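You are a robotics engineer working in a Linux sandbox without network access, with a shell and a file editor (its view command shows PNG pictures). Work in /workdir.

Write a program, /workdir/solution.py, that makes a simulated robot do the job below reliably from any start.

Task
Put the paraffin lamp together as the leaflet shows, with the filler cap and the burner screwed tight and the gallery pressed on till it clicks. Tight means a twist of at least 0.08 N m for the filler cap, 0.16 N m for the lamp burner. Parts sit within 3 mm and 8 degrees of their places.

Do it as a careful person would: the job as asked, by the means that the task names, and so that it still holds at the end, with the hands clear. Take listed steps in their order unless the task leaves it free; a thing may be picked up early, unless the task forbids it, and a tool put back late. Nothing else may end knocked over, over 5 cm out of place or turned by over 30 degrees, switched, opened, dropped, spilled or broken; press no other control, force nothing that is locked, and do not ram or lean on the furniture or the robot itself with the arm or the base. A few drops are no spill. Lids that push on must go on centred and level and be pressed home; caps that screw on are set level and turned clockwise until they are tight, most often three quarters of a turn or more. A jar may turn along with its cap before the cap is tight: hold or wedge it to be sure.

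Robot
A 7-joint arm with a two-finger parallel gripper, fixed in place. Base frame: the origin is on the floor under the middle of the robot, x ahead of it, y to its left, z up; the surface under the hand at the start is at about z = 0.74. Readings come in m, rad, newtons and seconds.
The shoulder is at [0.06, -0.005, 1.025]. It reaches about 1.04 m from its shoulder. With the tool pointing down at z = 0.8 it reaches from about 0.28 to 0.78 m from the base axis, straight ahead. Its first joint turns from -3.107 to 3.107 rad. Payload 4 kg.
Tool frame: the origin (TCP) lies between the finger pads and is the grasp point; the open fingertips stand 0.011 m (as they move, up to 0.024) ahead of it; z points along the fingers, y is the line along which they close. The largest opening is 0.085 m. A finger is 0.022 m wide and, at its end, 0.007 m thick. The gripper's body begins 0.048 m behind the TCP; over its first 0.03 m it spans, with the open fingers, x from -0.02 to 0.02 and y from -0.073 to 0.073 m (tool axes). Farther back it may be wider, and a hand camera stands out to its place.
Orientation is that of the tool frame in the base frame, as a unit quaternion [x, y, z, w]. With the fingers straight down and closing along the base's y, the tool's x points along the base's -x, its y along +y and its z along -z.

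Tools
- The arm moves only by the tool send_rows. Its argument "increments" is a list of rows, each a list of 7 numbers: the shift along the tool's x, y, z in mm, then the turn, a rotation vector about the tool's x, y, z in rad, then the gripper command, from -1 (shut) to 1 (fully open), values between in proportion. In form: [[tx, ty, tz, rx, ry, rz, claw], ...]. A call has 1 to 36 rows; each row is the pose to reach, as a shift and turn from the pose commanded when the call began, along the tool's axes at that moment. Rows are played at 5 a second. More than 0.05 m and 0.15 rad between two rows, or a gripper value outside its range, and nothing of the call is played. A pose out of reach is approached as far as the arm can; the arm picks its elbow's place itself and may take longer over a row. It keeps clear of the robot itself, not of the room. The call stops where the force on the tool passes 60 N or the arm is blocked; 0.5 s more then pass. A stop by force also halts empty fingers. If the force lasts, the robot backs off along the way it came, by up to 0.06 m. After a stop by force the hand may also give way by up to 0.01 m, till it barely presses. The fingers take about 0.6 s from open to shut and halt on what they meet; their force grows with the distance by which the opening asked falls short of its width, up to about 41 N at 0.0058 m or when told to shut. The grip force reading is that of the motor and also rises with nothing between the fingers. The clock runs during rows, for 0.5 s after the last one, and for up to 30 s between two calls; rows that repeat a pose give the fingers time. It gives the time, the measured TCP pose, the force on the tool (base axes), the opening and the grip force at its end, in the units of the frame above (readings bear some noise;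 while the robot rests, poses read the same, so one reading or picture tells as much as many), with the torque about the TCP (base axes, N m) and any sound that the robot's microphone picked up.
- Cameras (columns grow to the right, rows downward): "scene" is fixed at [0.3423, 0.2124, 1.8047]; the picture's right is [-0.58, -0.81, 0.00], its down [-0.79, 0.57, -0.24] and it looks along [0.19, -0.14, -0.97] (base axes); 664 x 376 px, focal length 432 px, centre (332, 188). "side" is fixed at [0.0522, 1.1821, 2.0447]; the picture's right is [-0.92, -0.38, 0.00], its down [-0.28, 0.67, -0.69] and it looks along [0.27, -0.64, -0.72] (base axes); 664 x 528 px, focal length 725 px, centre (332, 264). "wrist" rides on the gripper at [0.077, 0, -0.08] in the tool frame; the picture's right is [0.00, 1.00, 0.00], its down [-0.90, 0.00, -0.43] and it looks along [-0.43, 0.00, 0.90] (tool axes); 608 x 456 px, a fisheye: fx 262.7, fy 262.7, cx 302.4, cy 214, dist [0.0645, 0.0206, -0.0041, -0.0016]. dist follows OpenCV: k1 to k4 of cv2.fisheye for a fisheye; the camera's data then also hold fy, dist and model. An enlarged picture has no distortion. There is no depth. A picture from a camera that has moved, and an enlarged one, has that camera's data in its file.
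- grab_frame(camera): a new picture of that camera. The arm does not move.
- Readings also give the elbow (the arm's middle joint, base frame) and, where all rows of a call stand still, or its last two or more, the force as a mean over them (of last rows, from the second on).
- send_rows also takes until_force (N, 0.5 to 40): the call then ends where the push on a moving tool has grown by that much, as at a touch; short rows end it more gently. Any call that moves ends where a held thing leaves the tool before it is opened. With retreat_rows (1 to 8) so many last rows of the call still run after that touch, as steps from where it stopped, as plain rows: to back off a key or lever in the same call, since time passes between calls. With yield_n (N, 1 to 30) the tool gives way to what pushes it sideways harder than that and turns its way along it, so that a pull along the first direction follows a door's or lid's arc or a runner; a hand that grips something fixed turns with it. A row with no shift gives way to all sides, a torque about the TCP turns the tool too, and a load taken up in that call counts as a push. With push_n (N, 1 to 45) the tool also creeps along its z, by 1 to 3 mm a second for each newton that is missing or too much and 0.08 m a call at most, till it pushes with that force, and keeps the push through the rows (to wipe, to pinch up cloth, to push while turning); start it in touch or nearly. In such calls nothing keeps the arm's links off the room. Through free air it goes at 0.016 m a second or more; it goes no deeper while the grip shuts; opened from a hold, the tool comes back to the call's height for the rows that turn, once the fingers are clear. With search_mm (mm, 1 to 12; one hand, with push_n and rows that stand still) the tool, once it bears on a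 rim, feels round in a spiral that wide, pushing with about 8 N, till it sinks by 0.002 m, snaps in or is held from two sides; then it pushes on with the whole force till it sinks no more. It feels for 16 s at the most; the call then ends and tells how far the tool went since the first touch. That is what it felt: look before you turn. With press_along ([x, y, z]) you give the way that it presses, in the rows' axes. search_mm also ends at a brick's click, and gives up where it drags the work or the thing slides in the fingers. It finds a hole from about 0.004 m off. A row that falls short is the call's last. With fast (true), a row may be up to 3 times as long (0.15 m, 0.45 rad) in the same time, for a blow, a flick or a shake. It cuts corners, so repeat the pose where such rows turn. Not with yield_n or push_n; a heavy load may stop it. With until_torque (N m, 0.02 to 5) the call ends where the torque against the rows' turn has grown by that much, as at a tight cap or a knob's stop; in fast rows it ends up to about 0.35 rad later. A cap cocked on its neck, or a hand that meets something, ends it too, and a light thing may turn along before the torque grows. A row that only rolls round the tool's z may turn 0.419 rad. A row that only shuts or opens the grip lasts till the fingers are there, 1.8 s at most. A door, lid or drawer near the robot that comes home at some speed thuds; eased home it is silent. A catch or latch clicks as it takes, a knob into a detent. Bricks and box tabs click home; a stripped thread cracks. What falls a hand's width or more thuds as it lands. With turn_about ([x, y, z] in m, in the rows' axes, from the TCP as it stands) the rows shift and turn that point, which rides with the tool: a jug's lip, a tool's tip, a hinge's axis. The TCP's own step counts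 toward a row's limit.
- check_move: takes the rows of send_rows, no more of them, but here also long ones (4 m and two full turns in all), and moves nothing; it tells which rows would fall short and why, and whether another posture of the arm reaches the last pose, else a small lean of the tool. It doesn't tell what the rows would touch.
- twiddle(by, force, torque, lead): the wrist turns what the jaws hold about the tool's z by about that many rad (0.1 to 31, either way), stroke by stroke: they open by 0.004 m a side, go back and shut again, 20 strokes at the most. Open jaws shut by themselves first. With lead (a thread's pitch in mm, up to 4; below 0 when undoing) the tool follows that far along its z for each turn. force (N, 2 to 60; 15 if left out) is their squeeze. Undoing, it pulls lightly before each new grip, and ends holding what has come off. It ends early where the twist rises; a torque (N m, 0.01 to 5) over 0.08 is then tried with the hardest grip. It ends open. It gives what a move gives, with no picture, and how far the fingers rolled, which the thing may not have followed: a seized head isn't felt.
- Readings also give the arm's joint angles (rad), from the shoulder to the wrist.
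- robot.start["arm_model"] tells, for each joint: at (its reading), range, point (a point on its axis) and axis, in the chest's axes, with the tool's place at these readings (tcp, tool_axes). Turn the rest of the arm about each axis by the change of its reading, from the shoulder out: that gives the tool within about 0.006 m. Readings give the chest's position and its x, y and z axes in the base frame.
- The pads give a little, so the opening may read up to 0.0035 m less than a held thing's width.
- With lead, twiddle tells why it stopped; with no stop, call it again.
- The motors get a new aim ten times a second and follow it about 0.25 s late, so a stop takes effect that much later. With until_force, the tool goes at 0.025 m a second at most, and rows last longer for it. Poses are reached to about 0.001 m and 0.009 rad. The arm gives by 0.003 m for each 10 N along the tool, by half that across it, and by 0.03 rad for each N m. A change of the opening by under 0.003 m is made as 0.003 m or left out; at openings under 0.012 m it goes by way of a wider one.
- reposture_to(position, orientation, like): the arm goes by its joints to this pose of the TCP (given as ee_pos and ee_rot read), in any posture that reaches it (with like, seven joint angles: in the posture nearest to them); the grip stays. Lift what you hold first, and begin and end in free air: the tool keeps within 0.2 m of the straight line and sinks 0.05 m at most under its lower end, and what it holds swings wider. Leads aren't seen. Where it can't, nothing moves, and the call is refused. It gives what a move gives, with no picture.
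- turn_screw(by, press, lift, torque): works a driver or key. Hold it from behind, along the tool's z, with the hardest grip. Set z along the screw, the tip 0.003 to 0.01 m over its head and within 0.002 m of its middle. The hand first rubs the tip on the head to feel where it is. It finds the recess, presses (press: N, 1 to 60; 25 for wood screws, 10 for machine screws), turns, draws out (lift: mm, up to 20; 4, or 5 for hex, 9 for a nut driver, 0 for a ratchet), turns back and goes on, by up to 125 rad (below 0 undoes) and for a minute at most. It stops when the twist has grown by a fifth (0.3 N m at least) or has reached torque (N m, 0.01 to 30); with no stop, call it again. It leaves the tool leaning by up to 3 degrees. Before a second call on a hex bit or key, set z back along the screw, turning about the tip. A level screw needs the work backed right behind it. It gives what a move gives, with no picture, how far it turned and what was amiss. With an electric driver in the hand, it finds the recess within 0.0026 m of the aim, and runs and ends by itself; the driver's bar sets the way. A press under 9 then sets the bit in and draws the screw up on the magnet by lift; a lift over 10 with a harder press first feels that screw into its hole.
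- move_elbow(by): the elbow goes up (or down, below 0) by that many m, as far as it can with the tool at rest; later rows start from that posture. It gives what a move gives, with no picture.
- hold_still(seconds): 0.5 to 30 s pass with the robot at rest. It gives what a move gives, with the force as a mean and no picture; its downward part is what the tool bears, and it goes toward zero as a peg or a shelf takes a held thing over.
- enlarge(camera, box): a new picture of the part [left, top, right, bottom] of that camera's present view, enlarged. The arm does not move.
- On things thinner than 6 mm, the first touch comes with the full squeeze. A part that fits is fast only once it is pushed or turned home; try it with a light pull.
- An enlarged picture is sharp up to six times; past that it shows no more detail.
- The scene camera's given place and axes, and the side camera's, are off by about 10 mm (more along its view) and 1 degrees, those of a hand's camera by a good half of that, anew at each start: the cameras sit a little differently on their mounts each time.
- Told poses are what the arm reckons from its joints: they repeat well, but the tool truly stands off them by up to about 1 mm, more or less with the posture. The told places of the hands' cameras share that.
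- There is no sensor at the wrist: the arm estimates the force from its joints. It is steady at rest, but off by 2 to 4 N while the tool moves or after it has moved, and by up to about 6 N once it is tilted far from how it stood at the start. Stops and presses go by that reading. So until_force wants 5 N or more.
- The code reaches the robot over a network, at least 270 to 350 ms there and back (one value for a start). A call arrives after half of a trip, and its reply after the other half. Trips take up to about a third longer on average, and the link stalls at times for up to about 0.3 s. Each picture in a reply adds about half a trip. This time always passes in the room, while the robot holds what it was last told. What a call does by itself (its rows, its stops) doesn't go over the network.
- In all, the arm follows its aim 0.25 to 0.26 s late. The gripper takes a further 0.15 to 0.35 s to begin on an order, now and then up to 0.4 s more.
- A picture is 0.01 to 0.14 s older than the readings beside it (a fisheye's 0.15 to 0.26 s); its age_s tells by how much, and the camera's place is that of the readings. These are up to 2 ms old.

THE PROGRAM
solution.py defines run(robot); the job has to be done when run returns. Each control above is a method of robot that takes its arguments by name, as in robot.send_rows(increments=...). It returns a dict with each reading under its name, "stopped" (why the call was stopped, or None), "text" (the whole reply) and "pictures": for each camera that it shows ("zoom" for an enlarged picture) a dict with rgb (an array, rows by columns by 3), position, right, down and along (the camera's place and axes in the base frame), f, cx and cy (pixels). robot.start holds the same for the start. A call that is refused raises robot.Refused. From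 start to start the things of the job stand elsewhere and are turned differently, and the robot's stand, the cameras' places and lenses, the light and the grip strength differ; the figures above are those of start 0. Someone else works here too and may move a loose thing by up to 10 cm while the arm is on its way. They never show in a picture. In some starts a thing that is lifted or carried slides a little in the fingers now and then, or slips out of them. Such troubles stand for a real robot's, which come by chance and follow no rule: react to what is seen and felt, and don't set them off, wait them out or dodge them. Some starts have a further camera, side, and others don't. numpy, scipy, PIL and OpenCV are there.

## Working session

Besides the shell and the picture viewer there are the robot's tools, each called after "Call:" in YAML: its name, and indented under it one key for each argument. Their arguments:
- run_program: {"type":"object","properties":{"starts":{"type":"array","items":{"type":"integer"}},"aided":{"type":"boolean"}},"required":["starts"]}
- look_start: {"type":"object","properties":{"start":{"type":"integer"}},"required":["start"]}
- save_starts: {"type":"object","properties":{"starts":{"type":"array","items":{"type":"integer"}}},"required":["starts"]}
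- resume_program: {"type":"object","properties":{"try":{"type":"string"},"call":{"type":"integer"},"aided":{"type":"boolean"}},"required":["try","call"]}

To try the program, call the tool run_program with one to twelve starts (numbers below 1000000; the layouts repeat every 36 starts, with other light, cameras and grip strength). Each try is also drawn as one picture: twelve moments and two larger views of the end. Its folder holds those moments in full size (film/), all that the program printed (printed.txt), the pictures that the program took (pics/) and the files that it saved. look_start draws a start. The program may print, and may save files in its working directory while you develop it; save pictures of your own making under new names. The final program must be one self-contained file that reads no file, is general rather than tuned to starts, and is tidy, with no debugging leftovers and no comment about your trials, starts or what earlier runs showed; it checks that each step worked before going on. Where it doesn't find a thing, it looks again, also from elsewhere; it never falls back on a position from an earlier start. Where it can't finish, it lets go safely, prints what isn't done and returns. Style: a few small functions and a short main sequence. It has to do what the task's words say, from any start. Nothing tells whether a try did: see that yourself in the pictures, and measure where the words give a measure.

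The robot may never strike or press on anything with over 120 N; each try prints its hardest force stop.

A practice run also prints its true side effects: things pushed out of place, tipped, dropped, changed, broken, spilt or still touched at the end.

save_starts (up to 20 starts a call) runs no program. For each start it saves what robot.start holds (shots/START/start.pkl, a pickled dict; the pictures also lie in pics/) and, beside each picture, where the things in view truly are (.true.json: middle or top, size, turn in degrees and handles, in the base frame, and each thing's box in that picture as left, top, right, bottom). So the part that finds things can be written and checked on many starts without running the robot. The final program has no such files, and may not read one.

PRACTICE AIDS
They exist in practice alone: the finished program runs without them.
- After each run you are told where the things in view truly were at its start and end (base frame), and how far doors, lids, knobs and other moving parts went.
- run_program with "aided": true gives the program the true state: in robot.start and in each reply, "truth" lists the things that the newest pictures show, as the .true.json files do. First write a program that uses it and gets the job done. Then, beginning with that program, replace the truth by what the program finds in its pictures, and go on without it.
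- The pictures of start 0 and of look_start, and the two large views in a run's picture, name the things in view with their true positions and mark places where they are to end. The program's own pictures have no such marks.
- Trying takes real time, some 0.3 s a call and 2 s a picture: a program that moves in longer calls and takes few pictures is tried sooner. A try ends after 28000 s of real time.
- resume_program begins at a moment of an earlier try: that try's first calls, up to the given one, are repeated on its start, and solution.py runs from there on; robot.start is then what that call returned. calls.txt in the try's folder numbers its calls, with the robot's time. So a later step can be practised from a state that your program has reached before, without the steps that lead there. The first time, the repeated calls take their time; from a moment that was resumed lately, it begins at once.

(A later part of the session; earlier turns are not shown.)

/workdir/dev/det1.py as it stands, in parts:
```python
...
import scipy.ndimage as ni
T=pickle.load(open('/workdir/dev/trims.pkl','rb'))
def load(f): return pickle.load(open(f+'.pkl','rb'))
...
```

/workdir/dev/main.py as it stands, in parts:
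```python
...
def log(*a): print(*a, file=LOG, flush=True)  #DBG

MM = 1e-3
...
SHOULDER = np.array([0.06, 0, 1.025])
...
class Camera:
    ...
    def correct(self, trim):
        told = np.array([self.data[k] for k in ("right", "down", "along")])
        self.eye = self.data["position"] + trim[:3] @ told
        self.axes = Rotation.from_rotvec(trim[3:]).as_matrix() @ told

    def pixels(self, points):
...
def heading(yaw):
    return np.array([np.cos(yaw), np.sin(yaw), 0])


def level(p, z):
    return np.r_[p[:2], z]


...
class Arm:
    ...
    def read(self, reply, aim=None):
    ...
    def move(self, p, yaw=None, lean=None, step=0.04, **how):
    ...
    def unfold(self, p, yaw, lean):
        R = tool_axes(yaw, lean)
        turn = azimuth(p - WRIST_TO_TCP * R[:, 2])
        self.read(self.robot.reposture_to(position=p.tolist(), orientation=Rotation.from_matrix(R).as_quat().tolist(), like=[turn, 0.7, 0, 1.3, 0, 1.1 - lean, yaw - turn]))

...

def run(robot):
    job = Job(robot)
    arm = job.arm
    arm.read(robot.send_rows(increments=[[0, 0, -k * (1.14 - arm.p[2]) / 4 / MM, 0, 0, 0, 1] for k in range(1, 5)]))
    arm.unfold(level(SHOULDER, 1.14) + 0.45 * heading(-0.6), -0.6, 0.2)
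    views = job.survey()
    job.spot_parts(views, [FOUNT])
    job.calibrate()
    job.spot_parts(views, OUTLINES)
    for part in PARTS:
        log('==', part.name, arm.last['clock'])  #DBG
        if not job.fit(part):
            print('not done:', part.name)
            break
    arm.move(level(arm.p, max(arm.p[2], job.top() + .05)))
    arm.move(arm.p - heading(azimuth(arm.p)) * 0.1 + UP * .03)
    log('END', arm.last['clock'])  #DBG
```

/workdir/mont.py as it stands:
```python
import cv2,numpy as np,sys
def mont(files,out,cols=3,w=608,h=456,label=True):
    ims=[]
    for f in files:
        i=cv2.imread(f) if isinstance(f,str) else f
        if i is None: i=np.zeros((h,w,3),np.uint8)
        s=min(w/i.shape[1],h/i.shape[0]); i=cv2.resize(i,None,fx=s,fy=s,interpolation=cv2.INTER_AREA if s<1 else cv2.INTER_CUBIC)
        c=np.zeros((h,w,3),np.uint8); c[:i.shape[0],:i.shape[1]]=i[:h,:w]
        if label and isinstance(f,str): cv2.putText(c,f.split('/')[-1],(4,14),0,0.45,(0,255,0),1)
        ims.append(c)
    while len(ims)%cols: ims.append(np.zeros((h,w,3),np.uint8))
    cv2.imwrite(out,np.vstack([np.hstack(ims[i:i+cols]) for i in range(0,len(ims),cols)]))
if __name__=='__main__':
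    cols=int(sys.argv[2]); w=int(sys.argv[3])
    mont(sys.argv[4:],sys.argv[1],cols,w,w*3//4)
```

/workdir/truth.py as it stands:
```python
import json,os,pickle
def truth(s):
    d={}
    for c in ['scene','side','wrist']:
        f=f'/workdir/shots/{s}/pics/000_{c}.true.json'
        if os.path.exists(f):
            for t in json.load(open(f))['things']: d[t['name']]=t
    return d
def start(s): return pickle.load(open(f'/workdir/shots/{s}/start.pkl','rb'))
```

```bash
cd /workdir/runs; grep -v '^   move\|^   jaws\|^cal' 013_start15/log.txt | cut -c1-200;  echo; grep -v '^   move\|^   jaws\|^cal' 013_start17/log.txt | grep -v TWID| cut -c1-200 | tail -42
```

```text
  spot green lamp fount [610.8 -35.  743. ] 5.1 1.7
trim [  2.75  -3.45   0.3    0.14  -3.08  -2.39 612.97 -38.42 740.06] res [0.18 0.14 0.27]
  neck [  1.09 -48.04   0.  ] 7.42343782721346
  spot white lamp shade [591.2  249.2  743.06] 6.1 2.7
  spot shade ring [707.4  155.4  743.06] 5.6 2.9
  spot lamp burner [ 648.6  -341.6   743.06] 5.6 2.9
  spot chimney gallery [ 568.8  -347.2   743.06] 4.8 3.8
  spot smoke cap [ 568.8  -231.    743.06] 5.2 3.5
  spot wick sleeve [ 728.4  -231.    743.06] 6.4 2.8
  spot flame spreader [ 648.6  -226.8   743.06] 5.7 3.0
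  spot filler cap [ 854.4  -382.2   743.06] 3.8 3.1
  spot glass chimney [483.4  134.4  743.06] 3.8 2.8
== filler cap 80.5
  pose [ 1.3  -0.45  0.7  47.78  0.  ]
  over [ 851.82 -382.08  740.06] 3.6344715584553406
    TRUTH ([0.854, -0.381, 0.747], 0.74, 'yaw', -72.0, 'tilt', 0)
  hover [ 851.8  -382.05   -1.77] 3.809109108033536 [np.float64(3.9512475899956194), np.float64(3.666970626071453)]
  last [-0.23 -0.06  0.  ] 3.1050132317963244
  grip [-0.71 -1.55  0.  ] 2.6682252944657514 top in tool [-2.    1.79 18.85]
    TRUTH ([0.853, -0.383, 0.748], 0.74, 'yaw', -72.0, 'tilt', 1)
  pose [ 0.76  0.65  0.7  16.23  0.  ]
  held held 3dof [ 0.06 -2.71  0.03] 4.2 4dof [ 0.01 -2.7   0.05] pitch deg 0.1 4.2 y -0.9
    true top in tool [ 0.26  0.12 18.75] tilt 3
  target [0.46 0.62 0.  ] 5.7401959865988275
    TRUTH ([0.616, -0.037, 0.804], 0.74, 'yaw', -44.0, 'tilt', 0)
  neck [  1.21 -47.92   0.  ] 8.391500317018451
  SEAT filler cap [-0.38 -0.08 -2.01] True False
  held seated 3dof [-1.52  0.57  2.54] 3.2 4dof [-1.56  0.57  2.66] pitch deg 0.1 3.2 y -0.33
    true top in tool [ 0.19  0.91 19.45] tilt 0
  SLID
  done [ 0.03 -0.39 -2.19] 6.288739494378131
    TRUTH ([0.617, -0.086, 0.828], 0.821, 'yaw', -9.0, 'tilt', 0) ([0.616, -0.038, 0.804], 0.74, 'yaw', -43.0, 'tilt', 0)
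  TWIDDLE 1.4 yaw -0.7 err [ 1.56  0.32 -0.15] fingers rolled: 1.396 strokes: 2
  TWIDDLE 2.79 yaw -0.7 err [ 1.96  0.52 -1.35] fingers rolled: 1.396 strokes: 2
  TWIDDLE 4.19 yaw -0.7 err [ 0.96 -0.18 -1.25] fingers rolled: 1.396 strokes: 2
  TWIDDLE 5.58 yaw -0.7 err [-0.24 -0.28 -1.45] fingers rolled: 1.396 strokes: 2
  TWIDDLE 6.98 yaw -0.7 err [ 0.36 -0.18 -2.35] fingers rolled: 1.396 strokes: 2
  TWIDDLE 8.38 yaw -0.7 err [-0.14 -0.78 -3.55] fingers rolled: 1.396 strokes: 2
  TWIDDLE 9.77 yaw -0.7 err [ 0.06 -0.48 -3.45] fingers rolled: 1.396 strokes: 2
  TWIDDLE 11.17 yaw -0.7 err [ 0.46 -0.38 -4.55] fingers rolled: 1.396 strokes: 2
  TWIDDLE 12.21 yaw -0.69 err [-0.94 -0.68 -4.45] fingers rolled: 1.047 strokes: 3 stopped: the twist at the wrist rose to the torque asked for
  done [-2.4  -0.58 -1.  ] 6.672307075732912
    TRUTH ([0.615, -0.086, 0.825], 0.817, 'yaw', -12.0, 'tilt', 0) ([0.616, -0.038, 0.804], 0.74, 'yaw', -47.0, 'tilt', 0)
== wick sleeve 242.9
  pose [ 1.9  -0.33  0.1  52.05  0.  ]
  over [ 727.23 -231.32  746.06] 4.5904896728552
    TRUTH ([0.73, -0.23, 0.771], 0.744, 'yaw', 90.0, 'tilt', 0)
  hover [ 727.2  -231.35    3.8 ] 4.348696177303808 [np.float64(4.843288287052468), np.float64(3.8541040675551486)]
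  last [-0.04  0.27  0.  ] 4.235629431945779
  grip [-0.14 -1.1   0.  ] 3.311197717164258 top in tool [0.75 1.38 8.07]
    TRUTH ([0.73, -0.232, 0.772], 0.744, 'yaw', 94.0, 'tilt', 0)
  held held 3dof [-0.9  -0.62  0.97] 3.0 4dof [-0.91 -0.61  1.02] pitch deg 0.5 3.2 y 0.77
    true top in tool [ 3.21 -0.84  8.28] tilt 1
  target [ 0.04 -1.18  0.  ] 6.404550102875887
    TRUTH ([0.616, -0.038, 0.804], 0.74, 'yaw', -47.0, 'tilt', 0)
  SEAT wick sleeve [-0.21  0.22  0.5 ] True False
  held seated 3dof [-0.37  0.38  1.  ] 3.1 4dof [-0.31  0.38  0.93] pitch deg -0.0 3.2 y 1.15
    true top in tool [ 3.36 -0.17  8.91] tilt 0
  done [-0.58  0.33 -0.41] 3.947149867217886
    TRUTH ([0.616, -0.038, 0.843], 0.816, 'yaw', 109.0, 'tilt', 0) ([0.616, -0.038, 0.804], 0.74, 'yaw', -47.0, 'tilt', 0)
== lamp burner 283.3
  pose [ 2.   -0.53  0.   39.49  0.  ]
  over [ 646.75 -340.88  743.06] 5.34655097442956
    TRUTH ([0.65, -0.346, 0.769], 0.744, 'yaw', 90.0, 'tilt', 0)
  hover [ 646.89 -341.18    2.99] 4.377028258001436 [np.float64(4.950044412134556), np.float64(3.804012103868317)]
  last [-0.41  0.31  0.  ] 2.8151675980946393
  grip [-1.46 -0.75  0.  ] 2.3217477754852553 top in tool [-0.66  1.44  8.45]
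    TRUTH ([0.649, -0.347, 0.769], 0.744, 'yaw', 90.0, 'tilt', 0)
  held held 3dof [ 0.78 -0.61 -1.81] 1.7 4dof [ 0.7  -0.54 -1.47] pitch deg 0.0 1.8 y 0.9
    true top in tool [5.31 4.44 6.61] tilt 0
  target [ 0.01 -0.26  0.  ] 5.5633017075429985
    TRUTH ([0.616, -0.038, 0.804], 0.74, 'yaw', -47.0, 'tilt', 0)
  SEAT lamp burner [-0.08  0.31 -1.71] True False
  held seated 3dof [ 0.95 -0.28 -0.87] 2.3 4dof [ 1.01 -0.25 -0.92] pitch deg 0.2 2.3 y 0.65
    true top in tool [5.21 4.55 7.61] tilt 0
  done [ 0.67  0.44 -0.08] 3.3752861033443824
    TRUTH ([0.619, -0.043, 0.847], 0.822, 'yaw', 116.0, 'tilt', 0) ([0.616, -0.038, 0.804], 0.74, 'yaw', -47.0, 'tilt', 0)
  TWIDDLE 2.01 yaw -1.0 err [ 0.52  3.54 -0.22] fingers rolled: 2.007 strokes: 2
  TWIDDLE 4.01 yaw -1.0 err [ 0.72  2.54 -0.62] fingers rolled: 2.007 strokes: 2
  TWIDDLE 6.02 yaw -1.0 err [ 0.92  2.94 -2.22] fingers rolled: 2.007 strokes: 2
  TWIDDLE 8.03 yaw -1.0 err [ 0.22  3.54 -2.62] fingers rolled: 2.007 strokes: 2
  TWIDDLE 10.04 yaw -1.0 err [ 0.72  2.94 -4.12] fingers rolled: 2.007 strokes: 2
  TWIDDLE 12.04 yaw -1.0 err [ 0.42  3.94 -4.32] fingers rolled: 2.007 strokes: 2
  TWIDDLE 14.05 yaw -1.0 err [ 0.42  3.54 -5.22] fingers rolled: 2.007 strokes: 2
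  TWIDDLE 15.51 yaw -0.62 err [ 1.42  1.04 -5.92] fingers rolled: 1.466 strokes: 3 stopped: the twist at the wrist rose to the torque asked for
  done [-0.82  0.81 -0.95] 3.4712162631527783
    TRUTH ([0.613, -0.033, 0.842], 0.817, 'yaw', -56.0, 'tilt', 0) ([0.616, -0.038, 0.804], 0.74, 'yaw', -49.0, 'tilt', 0)
== flame spreader 433.6
  pose [ 2.   -0.37  0.   41.16  0.  ]
  over [ 646.92 -225.75  743.06] 5.9673264002846045
    TRUTH ([0.65, -0.225, 0.765], 0.747, 'yaw', 90.0, 'tilt', 0)
  hover [ 646.84 -225.86    6.67] 5.041102125222562 [np.float64(6.220842128347965), np.float64(3.861362122097159)]
  last [-0.08 -0.02  0.  ] 6.397504922464762
  grip [-1.11 -1.49  0.  ] 3.2093776881987366 top in tool [-0.79  1.56 14.47]
    TRUTH ([0.65, -0.226, 0.766], 0.747, 'yaw', 90.0, 'tilt', 3)
  held held 3dof [-2.21 -0.8   1.76] 2.5 4dof [-2.23 -0.73  1.89] pitch deg 0.4 2.6 y 0.83
    true top in tool [ 2.3  -0.86 12.99] tilt 3
  SLID
  target [-0.91  0.42  0.  ] 4.255706733387411
    TRUTH ([0.616, -0.038, 0.804], 0.74, 'yaw', -49.0, 'tilt', 0)
  SEAT flame spreader [ 0.05 -0.03 15.47] False True
  held seated 3dof [ 0.01 -0.18  0.28] 2.4 4dof [-0.15 -0.16  0.52] pitch deg 0.4 2.4 y 0.66
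    true top in tool [ 3.23 -1.46 12.42] tilt 3
  BLOCKED 0.0154651810436095
  held held 3dof [-0.49 -0.36  1.25] 2.6 4dof [-1.22 -0.3   2.24] pitch deg 1.9 2.7 y 0.36
    true top in tool [ 3.19 -1.88 13.25] tilt 4
  SLID
  target [0.13 0.2  0.  ] 4.229157168394169
    TRUTH ([0.616, -0.038, 0.804], 0.74, 'yaw', -49.0, 'tilt', 0)
  SEAT flame spreader [ 0.02  0.   12.9 ] False True
  held seated 3dof [ 0.96  0.42 -1.72] 2.5 4dof [ 0.95  0.41 -1.72] pitch deg -0.5 2.4 y 0.77
    true top in tool [ 3.21 -0.77 12.32] tilt 4
  BLOCKED 0.01289776395055875
  held held 3dof [ 0.08 -0.17 -0.69] 2.5 4dof [ 0.04 -0.25 -0.7 ] pitch deg 0.2 2.5 y 0.52
    true top in tool [ 3.69 -0.86 11.79] tilt 4
  target [-0.18 -0.03  0.  ] 4.46930111568501
    TRUTH ([0.616, -0.038, 0.804], 0.74, 'yaw', -49.0, 'tilt', 0)
  SEAT flame spreader [-0.   -0.36 13.18] False True
  held seated 3dof [ 0.97 -0.12 -1.25] 2.3 4dof [ 0.45 -0.12 -0.58] pitch deg 1.2 2.3 y 0.4
    true top in tool [ 3.41 -1.01 12.65] tilt 3
  BLOCKED 0.013176946300599957
END 487.4

    TRUTH ([0.61, -0.16, 0.804], 0.74, 'yaw', -91.0, 'tilt', 0)
  SEAT lamp burner [0.99 0.29 0.77] True True
  held seated 3dof [-0.69  0.29  0.56] 2.8 4dof [-0.74  0.27  0.55] pitch deg -0.9 3.0 y -2.15
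    true top in tool [ 1.   -5.65  7.63] tilt 0
  done [-0.28 -0.26 -0.57] 3.69276210272458
    TRUTH ([0.612, -0.156, 0.847], 0.822, 'yaw', -121.0, 'tilt', 0) ([0.609, -0.16, 0.804], 0.74, 'yaw', -91.0, 'tilt', 0)
  done [ 0.04 -0.03  1.03] 3.3151343520828953
    TRUTH ([0.605, -0.164, 0.842], 0.817, 'yaw', 58.0, 'tilt', 0) ([0.608, -0.159, 0.804], 0.74, 'yaw', -94.0, 'tilt', 0)
== flame spreader 481.1
  pose [ 2.    0.04  0.   48.78  0.  ]
  over [650.46  25.64 746.27] 6.527607743226113
    TRUTH ([0.65, 0.025, 0.765], 0.747, 'yaw', -90.0, 'tilt', 0)
  hover [650.04  26.31   6.75] 4.21349998641831 [np.float64(1.4038147511954644), np.float64(7.023185221641157)]
  last [-0.08  0.22  0.  ] 7.175354825271916
  grip [-0.5   2.65  0.  ] 3.5827614589021883 top in tool [-0.93 -2.5  15.08]
    TRUTH ([0.65, 0.026, 0.766], 0.747, 'yaw', -90.0, 'tilt', 4)
  held held 3dof [-2.61 -0.14  2.58] 3.0 4dof [-2.67 -0.15  2.65] pitch deg 0.2 3.0 y -2.66
    true top in tool [-0.84  0.25 14.  ] tilt 4
  SLID
  target [-1.68  0.56  0.  ] 4.215532036585158
    TRUTH ([0.608, -0.159, 0.804], 0.74, 'yaw', -94.0, 'tilt', 0)
  SEAT flame spreader [ 0.35 -0.36 15.29] False True
  held seated 3dof [ 1.25 -0.03 -0.52] 3.1 4dof [ 1.17 -0.01 -0.52] pitch deg 0.8 3.0 y -2.67
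    true top in tool [-0.23  0.38 13.8 ] tilt 4
  BLOCKED 0.015287848413030436
  held held 3dof [ 0.79  0.1  -0.44] 3.1 4dof [ 0.77  0.08 -0.41] pitch deg 0.1 3.1 y -2.59
    true top in tool [-1.14  0.21 14.2 ] tilt 4
  target [0.23 0.13 0.  ] 4.27611313359635
    TRUTH ([0.608, -0.159, 0.804], 0.74, 'yaw', -94.0, 'tilt', 0)
  SEAT flame spreader [ 0.06 -0.17 15.29] False True
  held seated 3dof [ 0.74 -0.06 -0.28] 2.9 4dof [ 0.13 -0.1   0.39] pitch deg 1.0 3.0 y -2.68
    true top in tool [-1.33  0.07 13.8 ] tilt 4
  BLOCKED 0.015294184743397499
  held held 3dof [ 0.34 -0.11 -0.29] 3.0 4dof [ 0.18 -0.1  -0.17] pitch deg 1.1 3.0 y -2.78
    true top in tool [-1.05  0.19 14.3 ] tilt 4
  target [-0.32 -0.06  0.  ] 4.068377981905031
    TRUTH ([0.608, -0.159, 0.804], 0.74, 'yaw', -94.0, 'tilt', 0)
  SEAT flame spreader [ 0.2   0.27 15.28] False True
  held seated 3dof [ 1.85  0.21 -1.91] 2.8 4dof [ 0.54  0.18 -0.33] pitch deg 1.1 2.8 y -2.6
    true top in tool [-1.04  0.19 13.8 ] tilt 4
  BLOCKED 0.015281514459167589
END 531.0
```

```bash
cd /workdir/dev && cat > lib.py <<'E'
import os,sys,glob; _c=os.getcwd(); os.chdir('/tmp'); sys.path[:0]=['/workdir/dev','/workdir']
from main import *
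os.chdir(_c)
from truth import truth,start
from mont import mont
def rec(f):
    f=glob.glob(f if f.startswith('/') else '/workdir/runs/'+f); f=sorted(x for x in f if x.endswith('.pkl'))[0]
    d=pickle.load(open(f,'rb'))
    if 'rgb' not in d['pic']: d['pic']['rgb']=cv2.imread(f[:-4]+'.png')[...,::-1].copy()
    d['name']=f; return d
def recs(pat): return [rec(f) for f in sorted(glob.glob('/workdir/runs/'+pat+'.pkl'))]
E
cat > fing.py <<'E'
from lib import *
T=pickle.load(open('trims.pkl','rb')); ims=[]
for s in T:
    x=T[s]; F=np.array(truth(s)['green lamp fount']['centre']); print(s,x[:6]*1e3,'F-truth',(x[6:]-[*F[:2],.74])*1e3)
    d=rec(f'008_start{s}/s2.pkl'); c=Camera(d['pic'],x[:6])
    y,z=np.meshgrid(np.arange(-60,60,.2),np.arange(20,-20,-.2)); P=np.dstack([0*y+11,y,z])*MM@d['R'].T+d['p']
    im=cv2.remap(d['pic']['rgb'],c.pixels(P).astype('f4'),None,cv2.INTER_CUBIC)[...,::-1].copy()
    for yy in (-42.5,42.5): cv2.line(im,(int((yy+60)*5),0),(int((yy+60)*5),200),(255,0,255),1)
    cv2.line(im,(0,45),(600,45),(255,0,255),1); cv2.putText(im,str(s),(290,30),0,.8,(255,0,0),2); ims.append(im)
cv2.imwrite('../v/a.png',np.vstack([np.hstack(ims[i:i+3]) for i in range(0,12,3)]))
for d in recs('013_start17/0[0-3]*')[::4]: print(d['R'].T@(d['pic']['position']-d['p'])*1e3, d['R'].T@d['pic']['along']*1e3, d['yaw'])
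E
python3 fing.py; grep trim ../runs/013*/log.txt
```

```text
0 [-2.19 -1.76  9.49  0.93 11.07 -7.15] F-truth [-1.99  0.55  0.7 ]
3 [-1.14  3.57 -4.63 -1.52 -9.11 -2.01] F-truth [-1.36 -1.62  0.77]
6 [ -3.34   1.93   5.82  -1.8   -0.22 -11.73] F-truth [ 2.24 -0.53  1.46]
11 [-0.06  3.59  1.61 -3.12  2.81  1.88] F-truth [ 1.67 -1.03  0.99]
15 [ 2.65 -3.6   0.96  1.87 -3.58 -0.1 ] F-truth [-3.32 -1.25  0.27]
17 [ 1.45 -2.2   3.76 -1.6  -1.36 10.29] F-truth [0.43 0.72 0.46]
19 [-1.86  2.35  0.27 -1.92  1.82 -3.93] F-truth [ 0.02 -1.39  1.46]
22 [ 0.29 -3.99  7.24 -7.4  -5.95 10.07] F-truth [ 0.57 -0.58  0.96]
27 [-1.59  2.66 -6.9  -2.85  9.27 -6.58] F-truth [-0.93  1.27  0.5 ]
31 [-0.42  5.51 -9.11 -1.52 -3.46  0.28] F-truth [-0.59 -1.53  0.62]
33 [ 3.03  2.45 -3.9   0.11  0.99 -8.29] F-truth [-0.66 -0.41  0.91]
35 [-1.56 -1.62 -5.13 -8.76  8.5  -4.48] F-truth [-2.66 -1.21  0.27]
[ 75.83  -1.   -80.24] [-429.09    1.94  903.28] -0.75
[ 77.71  -0.47 -80.21] [-428.34   -0.67  903.69] 0.75
[ 76.61  -0.57 -80.7 ] [-428.71    1.36  903.46] -0.34
[ 76.35  -1.46 -80.49] [-428.92    1.77  903.4 ] -0.2803658710472257
[ 76.78  -1.84 -80.32] [-429.34   -0.    903.25] -0.2803658710472257
[ 76.41  -0.85 -80.69] [-429.58   -2.95  903.11] -0.38
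[ 77.69  -1.23 -80.08] [-427.23   -0.77  904.13] 0.68
[ 75.23  -0.91 -80.89] [-430.19    1.97  902.73] -0.68
[ 77.65  -1.56 -80.13] [-429.17    0.82  903.24] 0.4690202906828633
[ 77.02  -1.58 -80.04] [-429.56   -1.12  903.14] 0.041999483950497574
../runs/013_start15/log.txt:trim [  2.75  -3.45   0.3    0.14  -3.08  -2.39 612.97 -38.42 740.06] res [0.18 0.14 0.27]
../runs/013_start17/log.txt:trim [   1.12   -2.57    3.07    0.36   -2.91    8.29  610.4  -159.13  740.27] res [0.18 0.25 0.34]
```

View /workdir/v/a.png

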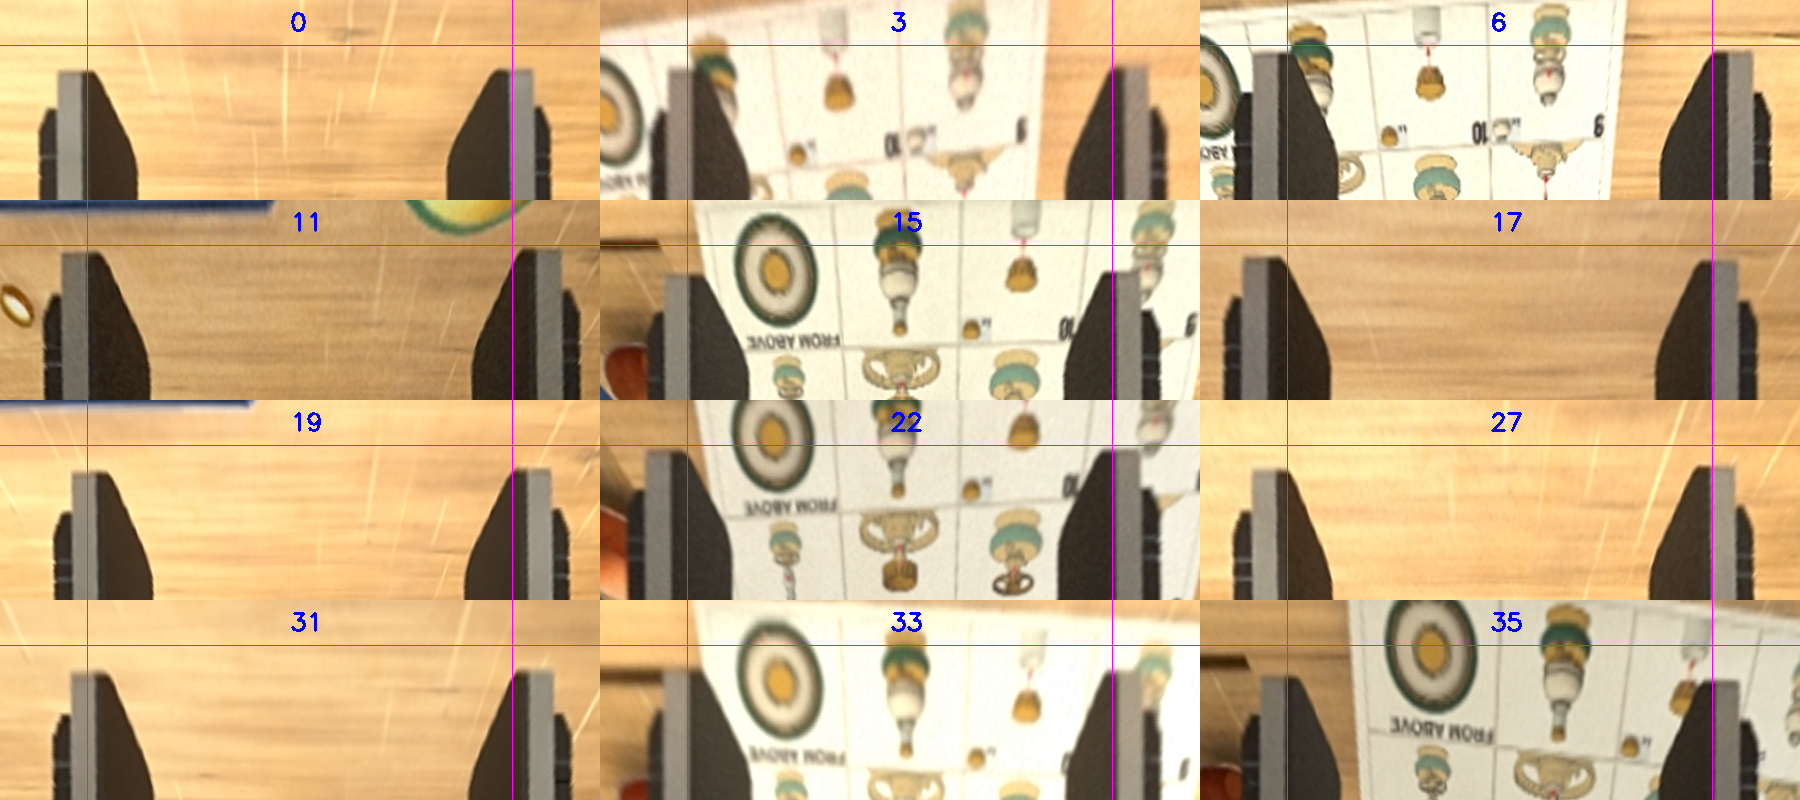

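```bash
cd /workdir/dev && cat > off.py <<'E'
from lib import *
for run in ['009_start0','013_start15','013_start17']:
    D=recs(run+'/0*'); A=[];b=[];A2=[];b2=[]
    M0=np.array([[0,1,0],[-.9,0,-.43],[-.43,0,.9]]); M0/=np.linalg.norm(M0,axis=1)[:,None]
    for d in D:
        p=d['pic']; A.append(np.c_[d['R'],np.eye(3)]); b.append(p['position']-d['p'])
        told=np.array([p['right'],p['down'],p['along']]).T
        b2.append(Rotation.from_matrix(told@(d['R']@M0.T).T).as_rotvec())
    A=np.vstack(A)
    for bb in (b,b2):
        bb=np.ravel(bb); x=np.linalg.lstsq(A,bb,rcond=None)[0]; r=(A@x-bb).reshape(-1,3)*1e3
        print(run,'tool',x[:3]*1e3,'world',x[3:]*1e3,'res sd',r.std(0),'max',abs(r).max(0))
E
python3 off.py; cat ../runs/013_start17/pics/$(ls ../runs/013_start17/pics | grep zoom.json | head -1)
```

```text
009_start0 tool [ 76.88  -0.07 -79.87] world [-1.41  1.26  0.62] res sd [0.23 0.26 0.31] max [0.69 0.7  1.26]
009_start0 tool [-0.27  0.79  0.69] world [-1.81 -0.29  2.62] res sd [0.94 0.92 1.05] max [3.35 3.5  3.61]
013_start15 tool [ 76.8    0.07 -80.12] world [-1.79 -0.69  0.4 ] res sd [0.3 0.3 0.6] max [1.13 0.9  3.2 ]
013_start15 tool [ 0.04  1.25 -0.84] world [-0.03 -0.59 -2.35] res sd [1.25 1.38 1.1 ] max [3.36 6.14 3.5 ]
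013_start17 tool [ 76.62   0.07 -80.29] world [0.27 1.6  0.17] res sd [0.3  0.31 0.32] max [0.81 1.09 0.88]
013_start17 tool [-0.21  2.41 -2.72] world [ 1.21  0.65 -1.65] res sd [1.49 0.9  1.06] max [4.01 1.78 3.68]
{"position": [0.6455, -0.1666, 1.07], "right": [-0.2792, -0.9602, 0.0026], "down": [-0.8667, 0.2532, 0.4297], "along": [-0.4132, 0.1176, -0.903], "f": 776.7, "cx": 317.9, "cy": 595.5, "age_s": 0.207}
```

```bash
cd /workdir && python3 - <<'E'
s=open('dev/main.py').read()
s=s[:s.index('def run(robot)')]+'''def run(robot):
    arm = Arm(robot)
    arm.read(robot.send_rows(increments=[[0, 0, -k * (1.14 - arm.p[2]) / 4 / MM, 0, 0, 0, 1] for k in range(1, 5)]))
    arm.unfold(level(SHOULDER, 1.14) + 0.45 * heading(0), 0, 0.2)
    p0=np.array([.55,0,1.05])
    for d,y in [([0,0,0],0),([.05,0,0],0),([.05,0,-.03],0),([.05,0,-.031],0),([.05,0,-.033],0),([.05,0.001,-.033],0),([0,.2,0],.4),([0,.2,0],2),([0,.2,0],2),([0,.2,-.001],2)]:
        arm.move(p0+d,y,0)
        for k in range(3):
            r=robot.enlarge(camera='wrist',box=[100,100,200,200]) if k<2 else robot.hold_still(seconds=1)
            if d==[0,0,0]: log(r.keys(), r['text'])
            if 'ee_pos' in r: log('      ',r['clock'],(np.array(r['ee_pos'])-p0-d)*1e3,r['ee_rot'])
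            if k<2: log('       cam',(r['pictures']['zoom']['position']-arm.p-arm.R@[.077,0,-.08])*1e3)
'''
open('solution.py','w').write(s)
E
```

```text
(no output)
```

Call:
run_program:
  starts: [17]
  aided: true

```text
start 17: the program ran to its end; ended at 52 s after 42 calls; force stops 0; side effects: none; picture: runs/014_start17/film.png
truly, at the start (base frame, m): green lamp fount middle [0.61, -0.16, 0.804], turned -90.0 degrees; wick sleeve middle [0.57, 0.03, 0.771], turned -90.0 degrees; flame spreader middle [0.65, 0.025, 0.765], turned -90.0 degrees; shade ring middle [0.592, -0.357, 0.749], turned -90.0 degrees; glass chimney middle [0.457, -0.537, 0.805], turned 94.0 degrees; white lamp shade middle [0.708, -0.451, 0.787], turned -90.0 degrees; smoke cap middle [0.73, 0.03, 0.759], turned -90.0 degrees; filler cap middle [0.534, 0.24, 0.747], turned 49.0 degrees; lamp burner middle [0.65, 0.145, 0.769], turned -90.0 degrees; chimney gallery middle [0.73, 0.145, 0.754], turned 0.0 degrees; red lamp tray middle [0.65, -0.405, 0.745], turned -90.0 degrees
truly, at the end (base frame, m): green lamp fount middle [0.61, -0.16, 0.804], turned -90.0 degrees; wick sleeve middle [0.57, 0.03, 0.771], turned -90.0 degrees; flame spreader middle [0.65, 0.025, 0.765], turned -90.0 degrees; shade ring middle [0.592, -0.357, 0.749], turned -90.0 degrees; glass chimney middle [0.457, -0.537, 0.805], turned 94.0 degrees; white lamp shade middle [0.708, -0.451, 0.787], turned -90.0 degrees; smoke cap middle [0.73, 0.03, 0.759], turned -90.0 degrees; filler cap middle [0.534, 0.24, 0.747], turned 49.0 degrees; lamp burner middle [0.65, 0.145, 0.769], turned -90.0 degrees; chimney gallery middle [0.73, 0.145, 0.754], turned 0.0 degrees; blue lamp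 tray middle [0.65, 0.085, 0.752], turned -90.0 degrees
```

```bash
cd /workdir/runs && cut -c1-220 $(ls | tail -1)/log.txt | sed 's/ F \[.*//' | grep -v '^chest\|^joint\|^elbow'
```

```text
   move [ 550.    0. 1050.] [0. 0.] err [ 0.3 -0.1  0.3] rot [-2.  0. -2.]
dict_keys(['stopped', 'text', '4.10 times; it has an f, cx and cy of its own', 'truth', 'pictures']) 4.10 times; it has an f, cx and cy of its own
       cam [-0.3   1.59 -1.1 ]
dict_keys(['stopped', 'text', '4.10 times; it has an f, cx and cy of its own', 'truth', 'pictures']) 4.10 times; it has an f, cx and cy of its own
       cam [-0.5   1.59 -0.7 ]
dict_keys(['stopped', 'text', 'clock', 'ee_pos', 'ee_rot', 'ft_force', 'mean force', 'moment', 'grip_width', 'finger_force', 'joint angles', 'elbow', 'chest position', 'chest axes', 'truth', 'pictures']) clock: 13.3
ee_pos: [0.55, -0.0002, 1.0494]
ee_rot: [1.0, -0.001, 0.001, 0.001]
ft_force: [0.2, 0.0, 0.0]
mean force: [0.18, -0.06, 0.1]
moment: [0.11, -0.15, 0.01]
grip_width: 0.0852
finger_force: 0.0
       13.3 [ 0.  -0.2 -0.6] [1.0, -0.001, 0.001, 0.001]
   move [ 600.    0. 1050.] [0. 0.] err [ 0.8 -0.8  0.4] rot [ 0.  0. -2.]
       cam [-1.    2.25  0.  ]
       cam [-1.2   2.15  0.1 ]
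       17.3 [-0.  -0.2 -0.1] [1.0, -0.001, 0.001, 0.001]
   move [ 600.    0. 1020.] [0. 0.] err [0.5 0.6 0.7] rot [-2. -2. -2.]
       cam [-0.04  1.09 -0.25]
       cam [-0.14  1.19 -0.25]
       21.1 [0.3 0.4 0.3] [1.0, -0.001, 0.001, 0.001]
   move [ 600.    0. 1019.] [0. 0.] err [0.3 0.2 0.1] rot [-2. -2. -2.]
       cam [-0.04  1.89  0.65]
       cam [-0.04  1.89  0.65]
       25.0 [0.4 0.2 0.2] [1.0, -0.001, 0.001, 0.001]
   move [ 600.    0. 1017.] [0. 0.] err [-0.5 -0.1  0.2] rot [-2. -2. -2.]
       cam [-0.24  1.59  0.55]
       cam [-0.24  1.59  0.55]
       28.9 [-0.4  0.1  0.3] [1.0, -0.001, 0.001, 0.001]
   move [ 600.    1. 1017.] [0. 0.] err [-0.6  0.  -1.2] rot [-2.  0. -2.]
       cam [-0.    1.69  1.  ]
       cam [-0.    1.59  1.2 ]
       32.6 [-0.1  0.  -0.5] [1.0, -0.001, 0.001, 0.001]
   move [ 550.  200. 1050.] [0.4 0. ] err [-0.8 -0.1 -0.5] rot [-2.73 -6.67  2.63]
       cam [-0.01  1.31  0.01]
       cam [0.09 1.01 0.31]
       37.5 [-0.7 -0.5 -0.4] [0.98, 0.2, 0.003, 0.001]
   move [ 550.  200. 1050.] [2. 0.] err [-0.2 -0.4 -0.1] rot [-3.24 -5.05  2.76]
       cam [0.24 1.51 0.69]
       cam [0.24 1.51 0.79]
       43.9 [-0.1 -0.1  0. ] [0.539, 0.842, 0.0, 0.003]
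   move [ 550.  200. 1050.] [2. 0.] err [-0.1 -0.1  0. ] rot [-3.24 -5.05  2.76]
       cam [0.14 1.31 0.69]
       cam [0.14 1.21 0.69]
       47.8 [-0.1  0.   0. ] [0.539, 0.842, 0.0, 0.003]
   move [ 550.  200. 1049.] [2. 0.] err [ 0.  -0.1  0.5] rot [-2.16 -3.37 -0.  ]
       cam [-0.29  1.01  0.06]
       cam [-0.29  1.01  0.16]
       51.6 [ 0.  -0.1  0.5] [0.539, 0.842, 0.001, 0.002]
```

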